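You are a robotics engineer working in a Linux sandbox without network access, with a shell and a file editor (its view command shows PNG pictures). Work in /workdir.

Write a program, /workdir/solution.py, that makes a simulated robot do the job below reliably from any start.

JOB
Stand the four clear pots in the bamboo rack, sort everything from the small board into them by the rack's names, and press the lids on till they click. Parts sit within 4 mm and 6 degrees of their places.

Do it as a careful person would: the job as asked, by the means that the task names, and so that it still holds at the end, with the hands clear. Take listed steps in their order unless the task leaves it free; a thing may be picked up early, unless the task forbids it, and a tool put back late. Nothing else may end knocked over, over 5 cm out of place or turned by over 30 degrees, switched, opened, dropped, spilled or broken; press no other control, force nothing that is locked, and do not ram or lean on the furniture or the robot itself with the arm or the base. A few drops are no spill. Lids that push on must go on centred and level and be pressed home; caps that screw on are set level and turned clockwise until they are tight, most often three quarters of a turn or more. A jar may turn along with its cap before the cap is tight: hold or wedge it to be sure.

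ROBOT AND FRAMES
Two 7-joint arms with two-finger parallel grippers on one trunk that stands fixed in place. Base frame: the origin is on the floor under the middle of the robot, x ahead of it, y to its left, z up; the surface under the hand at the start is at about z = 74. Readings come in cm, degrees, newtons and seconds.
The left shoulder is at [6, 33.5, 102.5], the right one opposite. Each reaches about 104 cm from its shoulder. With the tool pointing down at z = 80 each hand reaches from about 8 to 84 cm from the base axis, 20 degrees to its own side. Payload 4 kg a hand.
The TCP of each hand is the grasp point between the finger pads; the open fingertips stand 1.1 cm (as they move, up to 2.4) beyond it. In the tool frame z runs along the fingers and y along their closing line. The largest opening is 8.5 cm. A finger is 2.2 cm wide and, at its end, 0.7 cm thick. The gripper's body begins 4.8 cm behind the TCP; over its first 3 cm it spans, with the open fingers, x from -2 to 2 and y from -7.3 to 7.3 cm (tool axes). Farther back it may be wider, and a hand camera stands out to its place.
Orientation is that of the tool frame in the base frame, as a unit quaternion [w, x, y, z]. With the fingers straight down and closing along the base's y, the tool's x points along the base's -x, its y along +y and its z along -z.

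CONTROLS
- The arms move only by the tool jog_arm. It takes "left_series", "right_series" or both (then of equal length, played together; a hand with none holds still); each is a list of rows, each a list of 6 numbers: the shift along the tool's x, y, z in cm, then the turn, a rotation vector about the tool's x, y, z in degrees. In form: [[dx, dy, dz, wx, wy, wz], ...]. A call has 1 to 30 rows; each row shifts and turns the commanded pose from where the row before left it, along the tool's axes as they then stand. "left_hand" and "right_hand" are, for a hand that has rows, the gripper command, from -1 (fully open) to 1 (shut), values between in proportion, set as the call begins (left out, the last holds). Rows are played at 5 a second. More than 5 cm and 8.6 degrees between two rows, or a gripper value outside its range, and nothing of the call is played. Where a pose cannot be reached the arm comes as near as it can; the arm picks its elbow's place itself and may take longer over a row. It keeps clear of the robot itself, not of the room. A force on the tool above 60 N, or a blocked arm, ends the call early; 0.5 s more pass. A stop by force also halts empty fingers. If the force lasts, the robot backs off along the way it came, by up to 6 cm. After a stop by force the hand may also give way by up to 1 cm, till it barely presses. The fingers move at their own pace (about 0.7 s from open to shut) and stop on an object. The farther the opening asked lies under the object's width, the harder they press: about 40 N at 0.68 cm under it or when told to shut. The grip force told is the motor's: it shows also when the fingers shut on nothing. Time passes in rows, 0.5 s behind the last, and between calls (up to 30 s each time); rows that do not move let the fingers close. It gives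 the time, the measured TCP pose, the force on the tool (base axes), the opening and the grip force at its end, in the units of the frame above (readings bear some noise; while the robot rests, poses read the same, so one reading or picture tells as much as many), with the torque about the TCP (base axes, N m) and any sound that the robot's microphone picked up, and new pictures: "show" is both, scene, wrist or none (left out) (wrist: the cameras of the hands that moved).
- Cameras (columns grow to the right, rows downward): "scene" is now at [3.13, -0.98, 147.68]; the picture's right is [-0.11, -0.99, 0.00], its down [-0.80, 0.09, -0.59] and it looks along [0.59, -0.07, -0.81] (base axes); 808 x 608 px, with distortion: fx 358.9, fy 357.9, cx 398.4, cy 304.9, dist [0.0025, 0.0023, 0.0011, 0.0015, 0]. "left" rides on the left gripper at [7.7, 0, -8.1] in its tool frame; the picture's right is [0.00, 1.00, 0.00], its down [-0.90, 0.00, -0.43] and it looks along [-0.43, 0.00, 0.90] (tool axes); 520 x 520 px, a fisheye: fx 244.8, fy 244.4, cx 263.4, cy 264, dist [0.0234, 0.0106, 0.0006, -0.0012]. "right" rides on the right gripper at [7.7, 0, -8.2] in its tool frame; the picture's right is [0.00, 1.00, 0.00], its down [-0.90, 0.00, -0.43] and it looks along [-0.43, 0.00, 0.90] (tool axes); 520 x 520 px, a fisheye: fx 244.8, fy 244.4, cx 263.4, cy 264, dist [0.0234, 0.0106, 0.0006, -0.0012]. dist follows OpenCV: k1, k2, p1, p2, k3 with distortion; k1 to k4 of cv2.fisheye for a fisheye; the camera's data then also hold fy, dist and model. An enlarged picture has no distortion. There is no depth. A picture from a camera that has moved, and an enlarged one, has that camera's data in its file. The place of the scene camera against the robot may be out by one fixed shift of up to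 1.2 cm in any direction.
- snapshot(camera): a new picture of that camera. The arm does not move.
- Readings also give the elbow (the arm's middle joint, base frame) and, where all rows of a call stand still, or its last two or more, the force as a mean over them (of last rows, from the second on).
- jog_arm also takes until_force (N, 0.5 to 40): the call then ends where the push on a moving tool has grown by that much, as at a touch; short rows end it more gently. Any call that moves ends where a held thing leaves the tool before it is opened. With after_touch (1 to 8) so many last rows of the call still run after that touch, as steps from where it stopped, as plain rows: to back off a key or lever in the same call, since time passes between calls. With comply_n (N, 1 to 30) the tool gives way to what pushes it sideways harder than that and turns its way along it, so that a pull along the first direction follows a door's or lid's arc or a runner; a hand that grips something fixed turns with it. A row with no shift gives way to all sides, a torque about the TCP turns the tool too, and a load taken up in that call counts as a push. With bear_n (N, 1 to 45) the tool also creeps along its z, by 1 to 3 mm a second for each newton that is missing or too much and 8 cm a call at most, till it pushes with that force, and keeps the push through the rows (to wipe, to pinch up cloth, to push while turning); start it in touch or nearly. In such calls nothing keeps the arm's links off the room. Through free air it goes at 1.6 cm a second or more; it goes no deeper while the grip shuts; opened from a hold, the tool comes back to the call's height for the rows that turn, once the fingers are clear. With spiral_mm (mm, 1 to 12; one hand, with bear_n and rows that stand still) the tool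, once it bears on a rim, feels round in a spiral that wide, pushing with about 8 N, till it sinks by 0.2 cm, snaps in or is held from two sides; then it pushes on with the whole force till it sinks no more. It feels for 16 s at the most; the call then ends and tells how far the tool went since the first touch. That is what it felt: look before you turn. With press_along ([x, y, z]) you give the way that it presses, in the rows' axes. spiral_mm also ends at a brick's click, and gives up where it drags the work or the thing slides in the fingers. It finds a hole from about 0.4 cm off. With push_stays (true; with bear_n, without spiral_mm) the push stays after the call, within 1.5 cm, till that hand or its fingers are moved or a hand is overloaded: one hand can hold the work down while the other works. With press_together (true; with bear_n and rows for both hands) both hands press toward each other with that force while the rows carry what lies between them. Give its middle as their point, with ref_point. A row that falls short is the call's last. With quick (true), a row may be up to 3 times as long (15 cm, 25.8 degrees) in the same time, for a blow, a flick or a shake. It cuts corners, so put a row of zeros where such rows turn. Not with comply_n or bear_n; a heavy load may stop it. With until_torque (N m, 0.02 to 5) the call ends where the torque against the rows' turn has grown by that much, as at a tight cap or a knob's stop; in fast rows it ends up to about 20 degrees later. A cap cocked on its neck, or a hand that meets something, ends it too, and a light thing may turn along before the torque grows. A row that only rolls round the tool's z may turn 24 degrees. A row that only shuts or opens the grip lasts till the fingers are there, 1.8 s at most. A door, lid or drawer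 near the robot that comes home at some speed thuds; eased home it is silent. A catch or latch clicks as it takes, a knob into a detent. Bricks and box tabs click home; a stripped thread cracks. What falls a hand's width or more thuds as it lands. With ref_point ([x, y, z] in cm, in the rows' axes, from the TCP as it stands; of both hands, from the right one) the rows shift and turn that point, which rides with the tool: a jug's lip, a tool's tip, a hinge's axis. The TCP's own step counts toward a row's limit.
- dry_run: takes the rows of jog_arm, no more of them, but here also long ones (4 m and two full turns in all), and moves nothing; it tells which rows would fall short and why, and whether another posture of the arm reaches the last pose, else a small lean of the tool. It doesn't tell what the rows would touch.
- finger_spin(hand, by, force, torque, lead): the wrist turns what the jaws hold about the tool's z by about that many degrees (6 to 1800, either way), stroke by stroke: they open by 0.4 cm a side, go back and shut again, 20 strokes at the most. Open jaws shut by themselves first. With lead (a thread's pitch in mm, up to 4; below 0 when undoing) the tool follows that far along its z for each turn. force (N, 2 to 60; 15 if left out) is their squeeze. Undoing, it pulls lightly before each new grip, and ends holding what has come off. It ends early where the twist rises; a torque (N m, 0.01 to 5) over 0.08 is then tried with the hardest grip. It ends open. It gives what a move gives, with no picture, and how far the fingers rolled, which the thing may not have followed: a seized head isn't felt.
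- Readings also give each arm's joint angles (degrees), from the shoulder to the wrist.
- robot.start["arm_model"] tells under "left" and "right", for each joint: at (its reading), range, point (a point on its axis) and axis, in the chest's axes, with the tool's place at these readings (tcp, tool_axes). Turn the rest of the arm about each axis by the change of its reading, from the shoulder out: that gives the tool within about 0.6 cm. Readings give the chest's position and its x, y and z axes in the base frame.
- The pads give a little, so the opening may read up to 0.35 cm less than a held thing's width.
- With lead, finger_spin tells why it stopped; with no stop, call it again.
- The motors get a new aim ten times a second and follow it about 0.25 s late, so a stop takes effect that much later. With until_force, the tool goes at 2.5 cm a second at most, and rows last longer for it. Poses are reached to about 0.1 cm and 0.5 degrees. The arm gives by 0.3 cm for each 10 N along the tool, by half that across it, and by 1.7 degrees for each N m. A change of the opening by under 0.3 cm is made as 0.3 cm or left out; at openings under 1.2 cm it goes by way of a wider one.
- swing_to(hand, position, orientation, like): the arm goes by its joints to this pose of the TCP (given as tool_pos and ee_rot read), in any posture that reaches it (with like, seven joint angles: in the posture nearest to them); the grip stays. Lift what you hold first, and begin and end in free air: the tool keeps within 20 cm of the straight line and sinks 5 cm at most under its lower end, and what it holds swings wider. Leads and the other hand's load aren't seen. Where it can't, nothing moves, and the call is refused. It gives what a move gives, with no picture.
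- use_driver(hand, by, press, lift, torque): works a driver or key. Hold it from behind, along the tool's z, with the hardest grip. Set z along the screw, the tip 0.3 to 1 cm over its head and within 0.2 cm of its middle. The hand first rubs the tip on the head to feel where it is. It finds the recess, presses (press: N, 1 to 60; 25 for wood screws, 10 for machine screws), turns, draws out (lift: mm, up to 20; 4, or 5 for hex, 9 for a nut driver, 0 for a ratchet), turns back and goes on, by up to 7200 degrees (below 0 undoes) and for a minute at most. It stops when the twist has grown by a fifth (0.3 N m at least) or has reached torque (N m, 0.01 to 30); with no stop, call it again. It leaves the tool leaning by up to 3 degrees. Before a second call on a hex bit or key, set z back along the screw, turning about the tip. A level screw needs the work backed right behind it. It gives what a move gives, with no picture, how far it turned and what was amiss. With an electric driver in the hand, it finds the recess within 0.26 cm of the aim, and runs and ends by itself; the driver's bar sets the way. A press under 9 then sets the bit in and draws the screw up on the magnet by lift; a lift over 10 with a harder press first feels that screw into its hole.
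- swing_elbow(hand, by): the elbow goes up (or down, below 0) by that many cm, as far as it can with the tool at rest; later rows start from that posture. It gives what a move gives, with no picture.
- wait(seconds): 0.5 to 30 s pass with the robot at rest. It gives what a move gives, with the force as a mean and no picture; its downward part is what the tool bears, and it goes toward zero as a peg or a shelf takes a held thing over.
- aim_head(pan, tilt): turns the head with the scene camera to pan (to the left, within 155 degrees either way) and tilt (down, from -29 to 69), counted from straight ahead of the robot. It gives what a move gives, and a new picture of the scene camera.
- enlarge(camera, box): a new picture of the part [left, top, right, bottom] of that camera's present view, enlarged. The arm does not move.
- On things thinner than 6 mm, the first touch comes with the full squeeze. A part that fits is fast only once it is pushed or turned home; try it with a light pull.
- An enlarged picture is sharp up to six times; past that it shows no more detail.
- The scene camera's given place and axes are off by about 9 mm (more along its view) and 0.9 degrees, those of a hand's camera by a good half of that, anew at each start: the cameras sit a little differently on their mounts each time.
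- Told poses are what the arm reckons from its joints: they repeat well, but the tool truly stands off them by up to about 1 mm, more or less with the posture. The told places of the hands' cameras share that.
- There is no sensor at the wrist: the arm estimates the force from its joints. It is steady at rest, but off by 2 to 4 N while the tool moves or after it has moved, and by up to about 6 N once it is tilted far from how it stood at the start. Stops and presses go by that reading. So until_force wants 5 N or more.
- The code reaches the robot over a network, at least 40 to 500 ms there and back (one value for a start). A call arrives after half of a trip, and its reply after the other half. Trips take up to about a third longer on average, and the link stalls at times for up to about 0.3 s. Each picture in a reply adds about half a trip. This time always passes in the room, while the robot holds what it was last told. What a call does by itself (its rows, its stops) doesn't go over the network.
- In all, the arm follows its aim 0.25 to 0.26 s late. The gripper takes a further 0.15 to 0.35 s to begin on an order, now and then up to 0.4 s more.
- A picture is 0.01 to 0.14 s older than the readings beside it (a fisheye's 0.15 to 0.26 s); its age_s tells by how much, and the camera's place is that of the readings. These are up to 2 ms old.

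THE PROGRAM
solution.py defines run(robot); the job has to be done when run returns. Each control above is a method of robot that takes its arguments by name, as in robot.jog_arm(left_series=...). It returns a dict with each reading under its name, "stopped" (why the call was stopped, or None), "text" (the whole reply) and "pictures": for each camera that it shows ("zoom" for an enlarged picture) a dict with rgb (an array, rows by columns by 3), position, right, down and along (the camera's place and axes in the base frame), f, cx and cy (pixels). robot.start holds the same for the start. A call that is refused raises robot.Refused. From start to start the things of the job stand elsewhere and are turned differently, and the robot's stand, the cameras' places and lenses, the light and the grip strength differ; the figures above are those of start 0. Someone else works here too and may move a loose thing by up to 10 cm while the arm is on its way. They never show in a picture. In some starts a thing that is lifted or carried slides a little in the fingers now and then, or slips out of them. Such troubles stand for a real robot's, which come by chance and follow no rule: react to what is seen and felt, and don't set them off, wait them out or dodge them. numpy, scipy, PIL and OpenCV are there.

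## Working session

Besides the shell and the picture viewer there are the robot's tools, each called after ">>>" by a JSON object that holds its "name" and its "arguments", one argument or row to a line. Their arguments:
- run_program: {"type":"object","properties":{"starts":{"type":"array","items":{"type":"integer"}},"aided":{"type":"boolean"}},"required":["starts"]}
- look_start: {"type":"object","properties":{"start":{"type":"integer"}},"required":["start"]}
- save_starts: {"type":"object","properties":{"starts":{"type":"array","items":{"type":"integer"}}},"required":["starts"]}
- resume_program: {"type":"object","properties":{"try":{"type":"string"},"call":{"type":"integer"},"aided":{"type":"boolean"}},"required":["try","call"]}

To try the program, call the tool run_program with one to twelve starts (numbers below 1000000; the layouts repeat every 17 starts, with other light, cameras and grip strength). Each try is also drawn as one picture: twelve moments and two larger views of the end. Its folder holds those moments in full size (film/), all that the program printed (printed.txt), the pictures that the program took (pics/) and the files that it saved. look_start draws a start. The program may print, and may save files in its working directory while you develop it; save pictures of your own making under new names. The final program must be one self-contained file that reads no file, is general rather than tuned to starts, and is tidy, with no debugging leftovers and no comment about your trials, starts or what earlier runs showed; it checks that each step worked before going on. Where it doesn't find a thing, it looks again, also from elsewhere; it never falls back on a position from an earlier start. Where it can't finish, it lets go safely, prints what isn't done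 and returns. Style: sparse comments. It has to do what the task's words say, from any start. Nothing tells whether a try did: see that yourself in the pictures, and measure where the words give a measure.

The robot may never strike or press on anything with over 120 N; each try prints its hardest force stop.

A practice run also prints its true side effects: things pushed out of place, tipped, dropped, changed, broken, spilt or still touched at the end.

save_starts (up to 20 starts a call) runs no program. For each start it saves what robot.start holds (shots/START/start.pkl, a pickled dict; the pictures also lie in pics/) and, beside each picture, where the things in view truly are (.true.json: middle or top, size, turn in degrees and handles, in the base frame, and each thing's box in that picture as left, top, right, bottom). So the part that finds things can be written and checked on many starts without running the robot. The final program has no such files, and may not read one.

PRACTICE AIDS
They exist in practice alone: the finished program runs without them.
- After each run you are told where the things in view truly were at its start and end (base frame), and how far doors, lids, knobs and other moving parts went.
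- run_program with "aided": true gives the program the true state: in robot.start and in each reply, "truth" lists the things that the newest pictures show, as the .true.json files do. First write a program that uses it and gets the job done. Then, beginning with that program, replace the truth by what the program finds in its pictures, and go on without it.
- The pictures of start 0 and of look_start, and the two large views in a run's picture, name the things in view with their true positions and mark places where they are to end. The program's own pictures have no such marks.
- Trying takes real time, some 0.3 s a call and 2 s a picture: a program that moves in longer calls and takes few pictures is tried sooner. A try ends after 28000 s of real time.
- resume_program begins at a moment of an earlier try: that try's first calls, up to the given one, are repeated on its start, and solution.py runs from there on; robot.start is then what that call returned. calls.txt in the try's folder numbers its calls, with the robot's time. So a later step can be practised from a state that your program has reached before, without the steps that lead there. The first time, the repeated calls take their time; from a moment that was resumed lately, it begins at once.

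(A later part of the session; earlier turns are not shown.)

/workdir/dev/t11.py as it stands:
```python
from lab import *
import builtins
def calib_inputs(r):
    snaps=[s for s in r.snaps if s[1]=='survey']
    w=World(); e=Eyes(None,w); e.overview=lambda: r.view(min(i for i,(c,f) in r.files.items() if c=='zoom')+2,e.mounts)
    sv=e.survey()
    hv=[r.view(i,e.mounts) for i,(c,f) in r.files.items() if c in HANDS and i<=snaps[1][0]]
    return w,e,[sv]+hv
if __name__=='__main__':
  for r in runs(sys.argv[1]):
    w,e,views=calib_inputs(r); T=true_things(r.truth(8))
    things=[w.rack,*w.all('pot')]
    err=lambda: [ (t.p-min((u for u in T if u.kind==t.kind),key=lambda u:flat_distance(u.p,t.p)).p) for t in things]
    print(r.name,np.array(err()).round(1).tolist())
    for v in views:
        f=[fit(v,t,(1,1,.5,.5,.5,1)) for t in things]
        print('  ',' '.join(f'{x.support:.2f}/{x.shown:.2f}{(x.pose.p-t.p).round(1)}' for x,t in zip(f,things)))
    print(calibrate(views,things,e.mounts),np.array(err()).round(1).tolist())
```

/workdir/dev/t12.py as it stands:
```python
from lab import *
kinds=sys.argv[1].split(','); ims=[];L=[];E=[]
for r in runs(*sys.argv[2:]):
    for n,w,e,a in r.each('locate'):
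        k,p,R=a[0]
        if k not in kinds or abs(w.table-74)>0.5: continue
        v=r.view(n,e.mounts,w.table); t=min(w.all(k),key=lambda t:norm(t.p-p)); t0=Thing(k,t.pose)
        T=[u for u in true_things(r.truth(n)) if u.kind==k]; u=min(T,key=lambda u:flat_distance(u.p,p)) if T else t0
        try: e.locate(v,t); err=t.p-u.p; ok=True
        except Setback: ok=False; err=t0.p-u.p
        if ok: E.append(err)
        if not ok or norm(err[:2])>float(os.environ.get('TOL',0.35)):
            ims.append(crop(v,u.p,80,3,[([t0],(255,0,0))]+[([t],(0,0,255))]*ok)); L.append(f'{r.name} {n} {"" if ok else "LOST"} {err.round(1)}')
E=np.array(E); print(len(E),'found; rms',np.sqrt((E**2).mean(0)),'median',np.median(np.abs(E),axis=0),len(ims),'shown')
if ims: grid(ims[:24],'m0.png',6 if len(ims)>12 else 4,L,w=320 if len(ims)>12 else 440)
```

```bash
cd /workdir/runs && cut -c1-260 015_start17/notes.txt | head -150
```

```text
[8] survey () -> view table 74.00 rack@[ 59.69 -13.74  76.  ]yaw-81 err[-1.21 -0.84] z75.0 t0; pot@[ 39.14 -32.39  79.3 ]tilt0 err[-0.86 -0.79] z76.7 t0; pot@[ 42.09 -20.4   79.3 ]tilt0 err[-0.91 -0.8 ] z76.7 t0; pot@[43.6  -8.73 79.3 ]tilt0 err[-0.9  -0.93] z
[28] learn_cameras () ->  {'scene': array([-0.48,  0.53, -0.72,  0.88, -0.41, -0.18]), 'left': array([ 0.3 , -0.04, -1.09,  0.42,  0.32, -0.35]), 'right': array([-0.24, -0.4 , -0.36, -0.46,  0.57,  0.03])}
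[32] survey () -> view table 74.01 rack@[ 60.74 -12.91  76.01]yaw-80 err[-0.16 -0.01] z75.0 t0; pot@[ 39.89 -31.72  79.31]tilt0 err[-0.11 -0.12] z76.7 t0; pot@[ 42.84 -19.62  79.31]tilt0 err[-0.16 -0.02] z76.7 t0; pot@[44.3  -7.82 79.31]tilt0 err[-0.2  -0.02] 
[32] choose (pot@[41.79  6.39 79.31]tilt0, [[59.21  2.36 79.91  0.  ]]) -> (right, <c0.0 [38.75  3.35 79.01]y-45 o2.3>) 
[35] locate (pot@[41.79  6.39 79.31]tilt0) SETBACK the pot is not where it was seen
[35] do (pot, 0) SETBACK the pot is not where it was seen
[43] survey () -> view table 74.01 rack@[ 60.74 -12.91  76.01]yaw-80 err[-0.16 -0.01] z75.0 t0; pot@[ 39.89 -31.72  79.31]tilt0 err[-0.11 -0.12] z76.7 t0; pot@[ 42.84 -19.62  79.31]tilt0 err[-0.16 -0.02] z76.7 t0; pot@[44.3  -7.82 79.31]tilt0 err[-0.2  -0.02] 
[43] choose (pot@[44.52  5.   79.31]tilt0, [[59.21  2.36 79.91  0.  ]]) -> (right, <c0.0 [41.48  1.96 79.01]y-45 o2.3>) 
[45] locate (pot@[44.52  5.   79.31]tilt0) ->  pot@[44.73  4.9  79.31]tilt0 err[-0.07 -0.1 ] z76.7 t0
[45] choose (pot@[44.73  4.9  79.31]tilt0, [[59.21  2.36 79.91  0.  ]], (right)) -> (right, <c0.0 [41.69  1.86 79.01]y-45 o2.3>) 
[47] feel ([41.69  1.86 79.01]y-45) -> -0.00 at [41.63  1.95 79.01]y-45 w2.28 gf0 F[1.9 0.  1.6] 
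[51] carry (right, [[59.21  2.36 79.91  0.  ]]) -> [55.17  1.38 79.86]y-75r1p-0 at [55.13  1.37 82.75]y-75r1p0 w0.44 gf32 F[-1.  -0.6 -0.1]  j[ 46.  51.  22.  71. -20.  60.  83.]
[52] check_grip (load(pot [-0.1   4.16  0.03])) ->  pot@[59.18  2.5  82.82]tilt1 err[ 0.08 -0.  ] z80.3 t2
[52] find_seat (0, load(pot [0.04 4.2  0.03])) -> [59.35  2.26 79.91] rack err[-0.03 -0.1 ] z75.0 t0 pot err[ 0.25 -0.24] z80.3 t2
[54] check_grip (load(pot [0.04 4.2  0.03])) ->  pot@[59.41  2.21 82.74]tilt1 err[ 0.01 -0.09] z80.2 t2
[54] find_seat (0, load(pot [ 0.06  4.22 -0.05])) -> [59.32  2.27 79.91] rack err[-0.03 -0.09] z75.0 t0 pot err[-0.08 -0.03] z80.2 t2
[55] feel ([55.26  1.16 79.27]y-75r3p2) -> 0.45 at [55.28  1.17 79.72]y-75r3p1 w0.44 gf33 F[-0.2 -0.7  0.8] stop
[58] locate (pot@[59.34  2.29 80.01]tilt1) ->  pot@[59.25  2.32 79.91]tilt0 err[-0.15 -0.08] z77.3 t0
[58] do (pot, 0) ->  
[58] choose (pot@[44.3  -7.82 79.31]tilt0, [[61.06 -7.77 79.91  0.  ]]) -> (right, <c0.0 [40.15 -8.94 79.01]y-75 o2.3>) 
[60] locate (pot@[44.3  -7.82 79.31]tilt0) ->  pot@[44.39 -7.86 79.31]tilt0 err[-0.11 -0.06] z76.7 t0
[60] choose (pot@[44.39 -7.86 79.31]tilt0, [[61.06 -7.77 79.91  0.  ]], (right)) -> (right, <c0.0 [40.24 -8.98 79.01]y-75 o2.3>) 
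[62] feel ([40.24 -8.98 79.01]y-75) -> -0.05 at [40.29 -8.91 78.96]y-75 w2.28 gf0 F[0.  0.  0.9] 
[66] carry (right, [[61.06 -7.77 79.91  0.  ]]) -> [56.96 -8.08 79.82]y-85 at [56.93 -8.16 82.62]y-85r1p-0 w0.44 gf33 F[ 0.6  0.1 -0.1]  j[ 40.  48.  25.  80. -21.  56.  84.]
[67] check_grip (load(pot [-0.04  4.12 -0.02])) ->  pot@[61.04 -7.68 82.65]tilt1 err[-0.06  0.02] z80.2 t2
[67] find_seat (1, load(pot [0.12 4.14 0.06])) -> [60.99 -7.77 79.91] rack err[-0.14 -0.08] z75.0 t0 pot err[-0.11 -0.07] z80.2 t2
[68] feel ([56.88 -8.24 79.44]y-85r2p1) -> 0.26 at [56.9  -8.23 79.7 ]y-85r2p1 w0.44 gf33 F[-0.1 -0.5  4.4] 
[71] locate (pot@[61.02 -7.76 79.81]tilt1) ->  pot@[60.99 -7.81 79.91]tilt0 err[-0.11 -0.01] z77.3 t0
[71] do (pot, 1) ->  
[71] choose (pot@[ 42.84 -19.62  79.31]tilt0, [[ 62.7  -17.83  79.91   0.  ]]) -> (right, <c0.0 [ 38.54 -19.62  79.01]y-90 o2.3>) 
[73] locate (pot@[ 42.84 -19.62  79.31]tilt0) ->  pot@[ 42.85 -19.56  79.31]tilt0 err[-0.15  0.04] z76.7 t0
[73] choose (pot@[ 42.85 -19.56  79.31]tilt0, [[ 62.7  -17.83  79.91   0.  ]], (right)) -> (right, <c0.0 [ 38.55 -19.56  79.01]y-90 o2.3>) 
[75] feel ([ 38.55 -19.56  79.01]y-90) -> -0.01 at [ 38.59 -19.62  79.  ]y-90 w2.28 gf0 F[ 1.  -0.7 -0.5] 
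[79] carry (right, [[ 62.7  -17.83  79.91   0.  ]]) -> [ 58.57 -17.82  79.87]y-90 at [ 58.56 -17.83  82.65]y-90r1p0 w0.51 gf33 F[-0.3 -1.4 -0.1]  j[ 30.  45.  25.  84. -22.  54.  91.]
[80] check_grip (load(pot [-0.    4.13  0.02])) ->  pot@[ 62.68 -17.78  82.64]tilt2 err[-0.02  0.02] z80.1 t2
[80] find_seat (2, load(pot [0.05 4.12 0.09])) -> [ 62.66 -17.81  79.91] rack err[-0.18 -0.07] z75.0 t0 pot err[-0.04 -0.01] z80.1 t2
[82] check_grip (load(pot [0.05 4.12 0.09])) ->  pot@[ 62.71 -17.79  82.77]tilt2 err[-0.09  0.11] z80.2 t4
[82] find_seat (2, load(pot [0.04 4.14 0.07])) -> [ 62.66 -17.85  79.91] rack err[-0.18 -0.11] z75.0 t0 pot err[-0.14  0.05] z80.2 t4
[84] check_grip (load(pot [0.04 4.14 0.07])) ->  pot@[ 62.68 -17.9   82.7 ]tilt0 err[-0.12  0.1 ] z80.2 t2
[84] find_seat (2, load(pot [0.01 4.13 0.08])) -> [ 62.68 -17.82  79.91] rack err[-0.16 -0.08] z75.0 t0 pot err[-0.12  0.18] z80.2 t2
[85] feel ([ 58.54 -17.84  79.47]y-90r2p-1) -> 0.31 at [ 58.57 -17.79  79.78]y-90r2p-1 w0.51 gf34 F[-1.  -0.8  5.3] 
[88] locate (pot@[ 62.68 -17.74  79.86]tilt1) ->  pot@[ 62.68 -17.87  79.91]tilt0 err[-0.12 -0.07] z77.3 t0
[88] do (pot, 2) ->  
[88] choose (pot@[ 39.89 -31.72  79.31]tilt0, [[ 64.36 -27.86  79.91   0.  ]]) -> (right, <c0.0 [ 44.19 -31.72  79.01]y-90 o2.3>) 
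[90] locate (pot@[ 39.89 -31.72  79.31]tilt0) ->  pot@[ 39.86 -31.59  79.31]tilt0 err[-0.14  0.01] z76.7 t0
[90] choose (pot@[ 39.86 -31.59  79.31]tilt0, [[ 64.36 -27.86  79.91   0.  ]], (right)) -> (right, <c0.0 [ 44.16 -31.59  79.01]y-90 o2.3>) 
[92] feel ([ 44.16 -31.59  79.01]y-90) -> -0.05 at [ 44.1  -31.58  78.96]y-90 w2.39 gf0 F[-0.3 -0.6  1.3] 
[96] carry (right, [[ 64.36 -27.86  79.91   0.  ]]) -> [ 67.07 -31.07  79.78]y-140 at [ 67.11 -31.01  82.56]y-140 w0.51 gf34 F[ 0.5  0.2 -0.2]  j[ 18.  56.  37.  65. -33.  69.  58.]
[97] check_grip (load(pot [-0.03 -4.2  -0.06])) ->  pot@[ 64.37 -27.68  82.79]tilt3 err[-0.13  0.02] z80.1 t3
[97] find_seat (3, load(pot [ 0.03 -4.32 -0.16])) -> [ 64.39 -27.87  79.91] rack err[-0.09 -0.05] z75.0 t0 pot err[-0.11 -0.17] z80.1 t3
[99] check_grip (load(pot [ 0.03 -4.32 -0.16])) ->  pot@[ 64.38 -27.92  82.72]tilt0 err[-0.12 -0.12] z80.0 t0
[99] find_seat (3, load(pot [ 0.01 -4.32 -0.14])) -> [ 64.38 -27.9   79.91] rack err[-0.1  -0.08] z75.0 t0 pot err[-0.12 -0.1 ] z80.0 t0
[100] feel ([ 67.14 -31.2   79.1 ]y-140r-4p0) -> 0.48 at [ 67.15 -31.26  79.58]y-140r-4p0 w0.51 gf34 F[-0.1  0.5  1.4] stop
[103] locate (pot@[ 64.44 -27.94  80.  ]tilt0) ->  pot@[ 64.35 -27.92  79.91]tilt0 err[-0.15 -0.02] z77.3 t0
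[103] do (pot, 3) ->  
[108] survey () -> view table 74.01 rack@[ 60.74 -12.93  76.01]yaw-80 err[-0.16 -0.03] z75.0 t0; pot@[59.15  2.38 79.91]tilt0 err[-0.25 -0.02] z77.3 t0; pot@[60.95 -7.75 79.91]tilt0 err[-0.15  0.05] z77.3 t0; pot@[ 62.72 -17.84  79.91]tilt0 err[-0.08 -0.04] z7
[108] choose (onion@[59.72  9.98 75.61]yaw0, ..) -> (left, <c0.6 [59.72  9.98 77.11]y105 o4.3>) 
[110] locate (onion@[59.72  9.98 75.61]yaw0) ->  onion@[60.   9.8 75.5]yaw0 err[0. 0.] z75.5 t140
[110] choose (onion@[60.   9.8 75.5]yaw0, .., (left)) -> (left, <c1.4 [60.   9.8 77. ]y105 o4.3>) 
[112] feel ([60.   9.8 77. ]y105) -> -0.06 at [60.01  9.81 76.94]y105 w4.35 gf0 F[ 0.1 -0.3  3.3] 
[115] squeeze (3.20, 6) ->  at [60.01  9.8  76.99]y105 w3.12 gf12 F[ 0.2 -0.2  3.6] 
[117] carry (left, ..) -> [57.83  3.14 78.8 ]y150 at [57.76  3.19 84.61]y150 w3.12 gf12 F[ 0.6 -0.5  0.3]  j[32. 49.  6. 68. -5. 63.  4.]
[118] locate (pot@[59.15  2.38 79.91]tilt0) ->  pot@[59.22  2.36 79.91]tilt0 err[-0.18 -0.04] z77.3 t0
[120] feel ([57.9   3.11 78.8 ]y150) -> -0.13 at [57.97  3.05 78.67]y150 w3.12 gf13 F[-1.   0.2  1.2] 
[123] inspect (0) ->  onion@[57.9  2.9 76.5]yaw0 err[0. 0.] z76.5 t143
[123] do (onion, 0) ->  
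[123] choose (onion@[63.98 30.23 75.61]yaw0, ..) -> (left, <c0.0 [63.98 30.23 77.11]y150 o5.1>) 
[125] locate (onion@[63.98 30.23 75.61]yaw0) ->  onion@[64.5 30.3 75.6]yaw0 err[0. 0.] z75.6 t0
[125] choose (onion@[64.5 30.3 75.6]yaw0, .., (left)) -> (left, <c0.0 [64.5 30.3 77.1]y150 o5.1>) 
[127] feel ([64.5 30.3 77.1]y150) -> -0.07 at [64.48 30.26 77.03]y150 w5.07 gf0 F[0.2 0.2 1.4] 
[129] squeeze (3.20, 6) ->  at [64.49 30.26 77.06]y150 w3.15 gf6 F[0.  0.2 1.7] 
[131] carry (left, ..) -> [60.61  1.53 78.77]y150 at [60.66  1.5  84.55]y150 w3.15 gf6 F[-0.8  1.2  0.9]  j[32. 54.  5. 58. -5. 68.  3.]
[132] locate (pot@[59.22  2.36 79.91]tilt0) ->  pot@[59.17  2.37 79.38]tilt2 err[-0.13 -0.03] z77.3 t0
[134] feel ([60.55  1.54 78.24]y150) -> -0.01 at [60.53  1.53 78.23]y150 w3.15 gf6 F[-1.2  0.5  2.7] 
[137] inspect (0) ->  onion@[60.6  1.5 76.6]yaw0 err[0. 0.] z76.6 t0; onion@[57.7  2.9 76.5]yaw0 err[0. 0.] z76.5 t143
[137] do (onion, 0) ->  
[137] choose (onion@[43.29 37.04 75.61]yaw0, ..) -> (left, <c0.0 [43.29 37.04 77.11]y135 o5.1>) 
[139] locate (onion@[43.29 37.04 75.61]yaw0) ->  onion@[43.8 37.2 75.6]yaw0 err[0. 0.] z75.6 t0
[139] choose (onion@[43.8 37.2 75.6]yaw0, .., (left)) -> (left, <c0.0 [43.8 37.2 77.1]y135 o5.1>) 
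[141] feel ([43.8 37.2 77.1]y135) -> -0.00 at [43.88 37.23 77.1 ]y135 w5.07 gf0 F[-0.6  0.2  1.9] 
[144] squeeze (3.20, 6) ->  at [43.87 37.23 77.13]y135 w3.04 gf9 F[-0.3  0.3  1.9] 
[146] carry (left, ..) -> [59.21  2.61 80.94]y75 at [59.16  2.59 84.51]y75 w3.04 gf8 F[-0.2 -1.6  1.3]  j[ 24.  52. -13.  64.  12.  65.  68.]
[147] locate (pot@[59.17  2.37 79.38]tilt2) ->  pot@[59.14  2.29 79.91]tilt0 err[-0.16 -0.01] z77.3 t0
[149] feel ([59.18  2.53 81.47]y75) -> 0.01 at [59.17  2.58 81.48]y75 w3.04 gf8 F[0.2 0.6 0.3] 
[152] inspect (0) ->  onion@[60.6  1.2 76.6]yaw0 err[0. 0.] z76.6 t0; onion@[60.2  4.6 76.7]yaw0 err[0. 0.] z76.7 t58; onion@[57.5  2.8 76.5]yaw0 err[0. 0.] z76.5 t142
[152] do (onion, 0) ->  
[152] choose (jalapeno@[53.56 23.01 76.41]yaw0, ..) -> (left, <c1.1 [53.56 23.01 78.14]y180 o3.9>) 
[154] locate (jalapeno@[53.56 23.01 76.41]yaw0) ->  jalapeno@[53.85 22.91 76.41]yaw0 err[-0.15  0.21] z76.4 t0
[154] choose (jalapeno@[53.85 22.91 76.41]yaw0, .., (left)) -> (left, <c1.1 [53.85 22.91 78.14]y180 o3.9>) 
[156] feel ([53.85 22.91 78.14]y180) -> -0.05 at [53.79 22.9  78.09]y180 w3.84 gf0 F[-0.4  1.   1.3] 
[159] squeeze (2.00, 6) ->  at [53.79 22.85 78.17]y180 w1.92 gf13 F[-0.2  0.9  1.5] 
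[161] carry (left, ..) -> [61.47 -8.74 78.41]y-150r15p-0 at [61.37 -8.75 84.18]y-150r15p0 w1.92 gf12 F[-0.2  0.2  0.2]  j[ 42.  54.  17.  63. -26.  53. -50.]
[162] locate (pot@[60.95 -7.75 79.91]tilt0) ->  pot@[61.05 -7.78 79.91]tilt0 err[-0.05  0.02] z77.3 t0
[164] feel ([61.57 -8.76 78.41]y-150r15p-0) -> -0.02 at [61.54 -8.7  78.39]y-150r15p0 w1.92 gf13 F[0.  0.2 1.4] 
[167] do (jalapeno, 1) ->  
[167] choose (jalapeno@[56.4  35.78 75.01]yaw25, ..) -> (left, <c2.2 [56.82 36.3  76.59]y-155 o3.1>) 
[169] locate (jalapeno@[56.4  35.78 75.01]yaw25) ->  jalapeno@[56.99 35.81 75.01]yaw25 err[-0.01  0.01] z75.1 t89
[169] choose (jalapeno@[56.99 35.81 75.01]yaw25, .., (left)) -> (left, <c2.1 [57.41 36.33 76.59]y-155 o3.1>) 
[171] feel ([57.41 36.33 76.59]y-155) -> -0.00 at [57.36 36.37 76.59]y-155 w3.12 gf0 F[-0.8  0.4  1.5] 
[174] squeeze (2.00, 6) ->  at [57.39 36.36 76.64]y-155 w1.92 gf14 F[-1.1  0.2  2. ] 
[176] carry (left, ..) -> [60.99 -7.56 79.04]y105r0p15 at [61.1  -7.52 84.73]y105r0p15 w1.92 gf14 F[1.7 0.9 0.2]  j[ 26.  54. -13.  61.   0.  54.  42.]
[177] locate (pot@[61.05 -7.78 79.91]tilt0) ->  pot@[60.81 -7.64 79.91]tilt0 err[-0.19 -0.04] z77.3 t0
[179] feel ([60.75 -7.43 79.04]y105r0p15) -> 0.17 at [60.65 -7.43 79.21]y105r0p15 w1.92 gf14 F[-0.1  0.7  3.1] stop
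[182] do (jalapeno, 1) ->  
[182] choose (thyme@[38.07 29.78 74.91]yaw90, ..) ->  
[182] choose (thyme@[38.07 29.78 74.91]yaw90, ..) -> (right, <c11.0 [37.7  29.78 76.31]y-0r0p-15 o8.5>) 
[186] locate (thyme@[38.07 29.78 74.91]yaw90) ->  thyme@[38.36 29.74 74.91]yaw90 err[-0.04 -0.06] z74.9 t0
[186] choose (thyme@[38.36 29.74 74.91]yaw90, .., (right)) -> (right, <c15.8 [37.41 29.74 76.15]y-0r0p-15 o8.5>) 
[188] feel ([37.41 29.74 76.15]y-0r0p-15) -> -0.01 at [37.27 29.71 76.11]y-0r0p-15 w8.50 gf0 F[ 1.3 -0.8  0.7] 
[193] squeeze (6.60, 6) ->  at [37.23 29.73 76.25]y0r-0p-15 w5.72 gf6 F[ 1.1 -1.9  3.6] 
[195] carry (right, ..) -> [40.3  8.8 76.4]y-45r-0p-15 at [40.33  8.83 83.79]y-45r-0p-15 w5.72 gf5 F[ 1.2 -0.6  1.7]  j[68. 46. 17. 81.  3. 58. 77.]
[196] feel ([40.3  8.8 76.1]y-45r-0p-15) -> 0.13 at [40.33  8.9  76.23]y-45r-0p-15 w5.72 gf6 F[ 0.9 -1.9  1.9] stop
[198] do (thyme, 2) ->  
[198] choose (thyme@[41.13  8.1  74.89]yaw45, ..) -> (right, <c0.4 [41.13  8.1  76.61]y-135 o4.3>) 
[200] locate (thyme@[41.13  8.1  74.89]yaw45) ->  thyme@[40.84  7.85 74.91]yaw40 err[-0.16 -0.05] z74.9 t0
[200] choose (thyme@[40.84  7.85 74.91]yaw40, .., (right)) -> (right, <c0.4 [40.84  7.85 76.62]y-140 o4.3>) 
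[202] feel ([40.84  7.85 76.62]y-140) -> -0.06 at [40.9   7.75 76.56]y-140 w4.31 gf0 F[0.9 1.7 1.4] 
[205] squeeze (2.40, 6) ->  at [40.9   7.76 76.59]y-140 w2.20 gf9 F[0.9 1.7 1.9] 
[207] carry (right, ..) -> [ 62.69 -18.08  78.89]y-90 at [ 62.59 -18.19  84.02]y-90 w2.20 gf9 F[-0.3  0.7  0.2]  j[ 23.  48.  16.  72. -14.  61.  85.]
[208] locate (pot@[ 62.72 -17.84  79.91]tilt0) ->  pot@[ 62.71 -17.9   79.91]tilt0 err[-0.09 -0.1 ] z77.3 t0
[210] feel ([ 62.69 -18.14  78.89]y-90) -> -0.12 at [ 62.67 -18.16  78.77]y-90 w2.20 gf9 F[-0.3 -0.4  0.4] 
[213] do (thyme, 2) ->  
[213] choose (scallion@[40.07 19.42 76.46]yaw-160, ..) -> (right, <c1.1 [40.07 19.42 78.12]y-160 o5.0>) 
[215] locate (scallion@[40.07 19.42 76.46]yaw-160) ->  scallion@[39.91 19.24 76.46]yaw-160 err[0.11 0.04] z76.4 t0
[215] choose (scallion@[39.91 19.24 76.46]yaw-160, .., (right)) -> (right, <c1.1 [39.91 19.24 78.12]y-160 o5.0>) 
[217] feel ([39.91 19.24 78.12]y-160) -> -0.05 at [39.93 19.26 78.07]y-160 w5.00 gf0 F[0.6 0.3 0.1] 
[221] squeeze (3.10, 6) ->  at [39.93 19.26 78.09]y-160 w2.68 gf14 F[0.7 0.1 0.6] 
[223] carry (right, ..) -> [ 64.29 -28.05  78.99]y-105 at [ 64.38 -27.96  84.32]y-105 w2.68 gf14 F[ 0.2 -1.  -1. ]  j[ 15.  48.  20.  73. -16.  61.  81.]
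[224] locate (pot@[ 64.38 -27.85  79.91]tilt0) ->  pot@[ 64.38 -27.94  79.91]tilt0 err[-0.12 -0.04] z77.3 t0
[226] feel ([ 64.29 -28.14  78.99]y-105) -> -0.09 at [ 64.21 -28.16  78.9 ]y-105 w2.68 gf13 F[ 1.5 -0.2  1.1] 
[229] do (scallion, 3) ->  
[235] survey () -> view table 74.01 rack@[ 60.74 -12.95  76.01]yaw-80 err[-0.16 -0.05] z75.0 t0; pot@[59.14  2.27 79.91]tilt0 err[-0.26 -0.03] z77.3 t0; pot@[60.81 -7.66 79.91]tilt0 err[-0.29 -0.06] z77.3 t0; pot@[ 62.72 -17.92  79.91]tilt0 err[-0.08 -0.12] z7
[235] choose (lid@[84.94 22.03 74.61]tilt0, [[59.21  2.32 80.06  0.  ]]) -> (left, <c2.2 [84.3  22.2  77.81]y165r0p28 o4.5>) 
[237] locate (lid@[84.94 22.03 74.61]tilt0) ->  lid@[85.12 21.87 74.61]tilt0 err[-0.08 -0.03] z75.6 t0
[237] choose (lid@[85.12 21.87 74.61]tilt0, [[59.21  2.32 80.06  0.  ]], (left)) -> (left, <c2.2 [84.47 22.04 77.81]y165r0p28 o4.5>) 
[239] feel ([84.47 22.04 77.81]y165r0p28) -> -0.06 at [84.48 22.11 77.73]y165r0p28 w4.52 gf0 F[1.  1.1 3.1] 
[242] carry (left, [[59.21  2.32 80.06  0.  ]]) -> [59.16  2.99 83.23]y95r0p28 at [59.27  2.88 86.84]y95r0p28 w2.49 gf36 F[ 1.  -0.1  0.1]  j[  4.  46. -23.  82. -13.  43.  75.]
[243] check_grip (load(lid [-0.89  0.    3.12])) ->  lid@[59.15  2.17 83.65]tilt1 err[-0.15 -0.03] z84.7 t0
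[243] find_seat (0, load(lid [-0.88  0.18  3.14])) -> [59.15  2.13 80.06] rack err[-0.21 -0.2 ] z75.0 t0 pot err[-0.25 -0.17] z77.3 t0
[244] feel ([59.24  2.85 82.85]y95r-1p28) -> 0.50 at [59.3   2.89 83.35]y95r-1p29 w2.49 gf36 F[1.  0.3 1.3] stop
[246] HEARD snap
[250] locate (lid@[59.48  2.1  79.97]tilt1) ->  lid@[59.44  2.2  80.06]tilt0 err[-0.16 -0.1 ] z81.1 t0
[250] do (lid, 0) ->  
[250] choose (lid@[ 45.26 -45.42  74.61]tilt0, [[60.98 -7.91 80.06  0.  ]]) -> (right, <c0.1 [ 45.26 -45.42  77.57]y-60 o4.5>) 
[254] locate (lid@[ 45.26 -45.42  74.61]tilt0) ->  lid@[ 45.14 -45.28  74.61]tilt0 err[-0.16  0.02] z75.6 t0
[254] choose (lid@[ 45.14 -45.28  74.61]tilt0, [[60.98 -7.91 80.06  0.  ]], (right)) -> (right, <c0.1 [ 45.14 -45.28  77.57]y-60 o4.5>) 
[256] feel ([ 45.14 -45.28  77.57]y-60) -> -0.00 at [ 45.13 -45.33  77.57]y-60 w4.52 gf0 F[-0.2 -1.1  0.2] 
[259] carry (right, [[60.98 -7.91 80.06  0.  ]]) -> [60.99 -7.96 83.04]y-80 at [61.06 -7.98 86.65]y-80 w2.39 gf36 F[-1.4 -0.2  0.9]  j[ 37.  50.  27.  65. -22.  69.  89.]
[260] check_grip (load(lid [0.05 0.   2.98])) ->  lid@[61.03 -8.03 83.55]tilt0 err[-0.07 -0.13] z84.7 t0
[260] find_seat (1, load(lid [-0.04 -0.04  3.1 ])) -> [61.08 -8.91 80.06] rack err[ 0.09 -1.29] z75.0 t0 pot err[-0.02 -1.21] z77.3 t0
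```

```bash
cd /workdir/dev && time python t12.py pot,lid '015_*' ; time python t11.py '015_*' | cut -c1-250
```

```text
67 found; rms [0.1  0.11 0.21] median [0.07 0.05 0.03] 9 shown
015s17 [[-1.2, -0.8, 0.0], [-0.9, -0.8, 0.0], [-0.9, -0.8, 0.0], [-0.9, -0.9, 0.0], [-0.8, -1.1, 0.0]]
   0.76/1.00[ 0.7 -0.3 -1. ] 0.99/1.00[ 0.2 -0.2 -0.5] 0.99/1.00[ 0.3 -0.2 -0.6] 0.99/1.00[ 0.5 -0.1 -0.8] 1.00/1.00[ 0.5  0.1 -0.8]
   0.66/0.67[ 1.6  0.8 -0.9] 0.00/0.00[0. 0. 0.] 0.00/0.00[0. 0. 0.] 0.99/1.00[ 1.3  1.1 -1. ] 0.94/1.00[ 1.4  1.2 -0.9]
   0.66/0.54[ 0.9  1.3 -1. ] 0.00/0.00[0. 0. 0.] 0.99/0.44[ 0.7  1.6 -0.8] 0.99/1.00[ 0.7  1.6 -1. ] 0.93/1.00[ 0.8  1.7 -0.9]
   0.77/0.97[ 0.3  1.1 -1.1] 0.98/1.00[-0.1  1.2 -0.8] 0.96/0.76[ 0.   1.3 -0.8] 0.96/1.00[ 0.1  1.3 -0.9] 0.98/0.86[ 0.1  1.4 -0.8]
   0.64/0.74[ 1.3  1.3 -1. ] 0.99/1.00[ 0.9  1.3 -1.1] 0.97/1.00[ 1.   1.3 -1.1] 0.85/1.00[ 1.1  1.4 -0.9] 0.00/0.00[0. 0. 0.]
   0.62/0.89[ 1.6  0.4 -0.8] 0.99/1.00[ 1.   0.5 -0.3] 0.99/1.00[ 1.1  0.6 -0.3] 0.98/1.00[ 1.1  0.7 -0.3] 0.00/0.00[0. 0. 0.]
   0.70/0.62[ 1.1  0.2 -0.4] 0.94/0.89[ 0.6  0.3 -0.3] 0.98/1.00[ 0.7  0.4 -0.2] 0.99/1.00[ 0.8  0.5 -0.1] 0.99/0.34[0.8 0.6 0. ]
   0.75/0.94[ 0.8  0.8 -0.2] 0.96/1.00[ 0.4  0.7 -0.4] 0.96/1.00[ 0.4  0.8 -0.4] 0.82/1.00[ 0.4  1.  -0.4] 0.98/0.76[ 0.4  1.1 -0.2]
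   0.64/0.50[ 0.9  0.6 -0.5] 0.00/0.00[0. 0. 0.] 0.00/0.00[0. 0. 0.] 0.89/1.00[ 0.6  0.7 -0.4] 0.98/1.00[ 0.6  0.8 -0.3]
(np.float64(-0.04518088278522165), np.float64(0.13154873934873734), 37) [[-0.1, -0.0, -0.0], [-0.1, -0.1, -0.0], [-0.1, -0.0, -0.0], [-0.1, -0.0, -0.0], [-0.1, -0.0, -0.0]]
015s18 [[0.3, -0.7, 0.0], [0.5, -0.4, 0.0], [0.6, -0.6, 0.0], [0.6, -0.6, 0.0], [0.8, -0.7, 0.0]]
   0.75/1.00[ 0.6  0.1 -0.9] 0.99/1.00[ 0.4 -0.2 -0.6] 0.99/1.00[ 0.4 -0.1 -0.6] 0.99/1.00[ 0.4 -0.  -0.6] 0.99/1.00[ 0.3  0.1 -0.5]
   0.72/0.68[-0.4  0.4  0.5] 0.00/0.00[0. 0. 0.] 0.28/0.28[-0.2  2.3 -0.6] 0.99/1.00[-0.9  0.3  0.7] 0.99/1.00[-1.1  0.4  0.7]
   0.74/0.58[0.  0.2 0.5] 0.00/0.00[0. 0. 0.] 0.99/0.40[-0.4 -0.3  0.4] 1.00/1.00[-0.4 -0.   0.7] 0.93/1.00[-0.5  0.1  0.7]
   0.78/1.00[0.5 0.7 0.6] 0.97/1.00[0.3 0.3 0.6] 0.97/0.83[0.3 0.4 0.6] 0.99/1.00[0.2 0.6 0.6] 0.99/1.00[0.  0.6 0.6]
   0.66/0.67[-0.   0.2  0.7] 0.99/1.00[-0.2 -0.1  0.8] 0.99/1.00[-0.3  0.1  0.9] 0.95/1.00[-0.4  0.2  0.8] 0.26/0.29[-0.4 -2.2 -0.3]
   0.68/0.77[-0.4  0.9 -0.2] 1.00/1.00[-0.5  0.5  0.2] 0.99/1.00[-0.7  0.7  0.2] 0.97/0.88[-0.9  0.8  0.1] 0.31/0.23[ 0.4 -1.8 -0.4]
   0.74/0.55[-0.2 -0.  -0. ] 0.97/1.00[-0.2  0.5  0.2] 0.99/1.00[-0.4  0.6  0.2] 0.99/1.00[-0.6  0.7  0.3] 0.95/0.26[-0.9  0.8  0.2]
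   0.75/1.00[-0.3  0.9  0.2] 0.96/1.00[-0.1  0.4  0.2] 0.97/0.97[-0.4  0.5  0.2] 0.97/1.00[-0.6  0.6  0.3] 0.97/1.00[-0.9  0.7  0.3]
   0.63/0.57[-0.1  0.9  0.2] 0.00/0.00[0. 0. 0.] 0.58/0.17[-0.2  0.3 -0. ] 0.95/1.00[-0.5  0.6  0.2] 0.99/1.00[-0.8  0.6  0.2]
(np.float64(0.15191780068617786), np.float64(0.21672113295291773), 36) [[0.0, -0.0, 0.2], [-0.0, 0.1, 0.2], [0.1, -0.0, 0.2], [0.0, 0.1, 0.2], [0.1, 0.0, 0.2]]
015s28 [[0.7, -0.5, 0.0], [0.1, -0.5, 0.0], [0.4, -0.8, 0.0], [0.6, -1.2, 0.0], [0.7, -1.6, 0.0]]
   0.77/1.00[-0.4 -0.   0.7] 0.98/1.00[-0.6 -0.1  1.1] 0.98/1.00[-0.8  0.2  1.4] 0.98/1.00[-1.   0.5  1.6] 0.97/1.00[-1.   0.8  1.8]
   0.69/0.64[-1.3 -0.1  0. ] 0.99/1.00[-0.9  0.1  0.5] 0.99/0.82[-1.2  0.4  0.6] 0.00/0.00[0. 0. 0.] 0.00/0.00[0. 0. 0.]
   0.74/0.53[-0.6 -0.1  0.3] 0.92/1.00[-0.1  0.1  0.3] 0.99/1.00[-0.4  0.3  0.5] 0.99/0.31[-0.8  0.4  0.1] 0.00/0.00[0. 0. 0.]
   0.75/1.00[-0.2  0.7  0.5] 0.98/1.00[0.4 0.8 0.4] 0.97/1.00[0.2 1.1 0.3] 0.95/1.00[-0.1  1.4  0.3] 0.96/1.00[-0.4  1.8  0.2]
   0.63/0.75[-0.5 -0.   0.6] 0.00/0.00[0. 0. 0.] 0.94/1.00[-0.1  0.6  0.5] 0.98/1.00[-0.5  0.9  0.6] 0.98/1.00[-0.6  1.4  0.7]
   0.63/0.86[-0.9  0.4 -0.5] 0.00/0.00[0. 0. 0.] 0.97/1.00[-0.7  0.9 -0.1] 0.99/1.00[-1.   1.2 -0.2] 0.97/1.00[-1.1  1.7 -0.3]
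   0.67/0.55[-1.   0.  -0.2] 0.62/0.18[-0.4  0.7  0.1] 0.99/1.00[-0.7  1.2 -0.1] 0.97/1.00[-0.9  1.5 -0.2] 0.96/1.00[-1.1  1.9 -0.3]
   0.72/1.00[-0.5  0.7 -0.2] 0.97/1.00[ 0.1  0.8 -0.3] 0.92/1.00[-0.1  1.1 -0.2] 0.97/1.00[-0.3  1.5 -0.2] 0.95/1.00[-0.4  1.9 -0.2]
   0.60/0.51[-0.8  0.9 -0.2] 0.98/1.00[-0.3  1.  -0.1] 0.93/1.00[-0.5  1.3 -0.1] 0.95/0.26[-0.7  1.7 -0.2] 0.00/0.00[0. 0. 0.]
(np.float64(-0.07618531924279424), np.float64(0.16605529312665368), 36) [[-0.1, 0.1, -0.1], [-0.2, 0.2, -0.1], [-0.1, 0.1, -0.1], [-0.1, 0.1, -0.1], [-0.0, 0.0, -0.1]]
015s29 [[-0.6, 1.3, 0.0], [-0.2, 1.3, 0.0], [-0.4, 1.1, 0.0], [-0.4, 1.0, 0.0], [-0.3, 1.2, 0.0]]
   0.77/1.00[ 0.8 -0.1 -1. ] 0.99/1.00[ 0.4 -0.2 -0.6] 1.00/1.00[ 0.5 -0.  -0.7] 1.00/1.00[ 0.4  0.1 -0.6] 0.99/1.00[ 0.6 -0.1 -0.7]
   0.69/0.69[ 1.4 -1.1 -0.3] 0.00/0.00[0. 0. 0.] 0.98/1.00[ 1.  -1.  -0.4] 1.00/1.00[ 0.9 -1.  -0.6] 0.00/0.00[0. 0. 0.]
   0.74/0.61[ 0.8 -0.7 -0.5] 0.00/0.00[0. 0. 0.] 1.00/1.00[ 0.4 -0.8 -0.7] 0.88/1.00[ 0.4 -0.7 -0.6] 0.96/0.43[ 0.6 -0.9 -0.6]
   0.76/1.00[ 0.4 -0.8 -0.8] 0.94/1.00[ 0.3 -1.1 -0.9] 0.97/1.00[ 0.1 -0.9 -0.6] 0.96/0.78[ 0.  -0.9 -0.3] 0.96/1.00[ 0.3 -1.  -0.8]
   0.65/0.69[ 0.7 -0.8 -0.6] 0.99/1.00[ 0.6 -1.3 -0.8] 0.94/1.00[ 0.4 -1.  -0.5] 0.00/0.00[0. 0. 0.] 0.99/1.00[ 0.5 -1.1 -0.7]
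   0.71/0.81[ 0.4 -1.4 -0.3] 0.99/1.00[-0.2 -1.3  0.1] 0.99/0.84[-0.  -1.  -0.2] 0.00/0.00[0. 0. 0.] 1.00/1.00[-0.  -1.2 -0.1]
   0.80/0.55[ 0.4 -0.  -0.2] 0.92/0.69[ 0.  -0.9  0.3] 1.00/1.00[ 0.1 -0.8  0. ] 0.99/0.39[ 0.1 -0.7  0. ] 0.97/1.00[ 0.1 -0.9  0.1]
   0.78/1.00[ 0.9 -1.  -0.2] 0.96/1.00[ 0.5 -1.1  0. ] 0.99/1.00[ 0.6 -0.9  0.1] 0.96/0.64[ 0.7 -0.8  0.3] 0.94/1.00[ 0.6 -1.   0.1]
   0.69/0.57[ 0.5 -0.9 -0.2] 0.00/0.00[0. 0. 0.] 0.96/1.00[ 0.2 -0.8  0.2] 0.99/1.00[ 0.2 -0.7  0.2] 0.59/0.18[ 0.2 -0.9  0.1]
(np.float64(-0.03605212885555217), np.float64(0.1302084491183848), 37) [[-0.0, 0.0, -0.0], [-0.1, -0.0, -0.0], [-0.0, 0.0, -0.0], [0.0, 0.1, -0.0], [0.0, 0.0, -0.0]]
real	0m5.390s
user	0m9.912s
sys	0m0.227s

real	0m22.886s
user	0m35.351s
sys	0m0.642s
```

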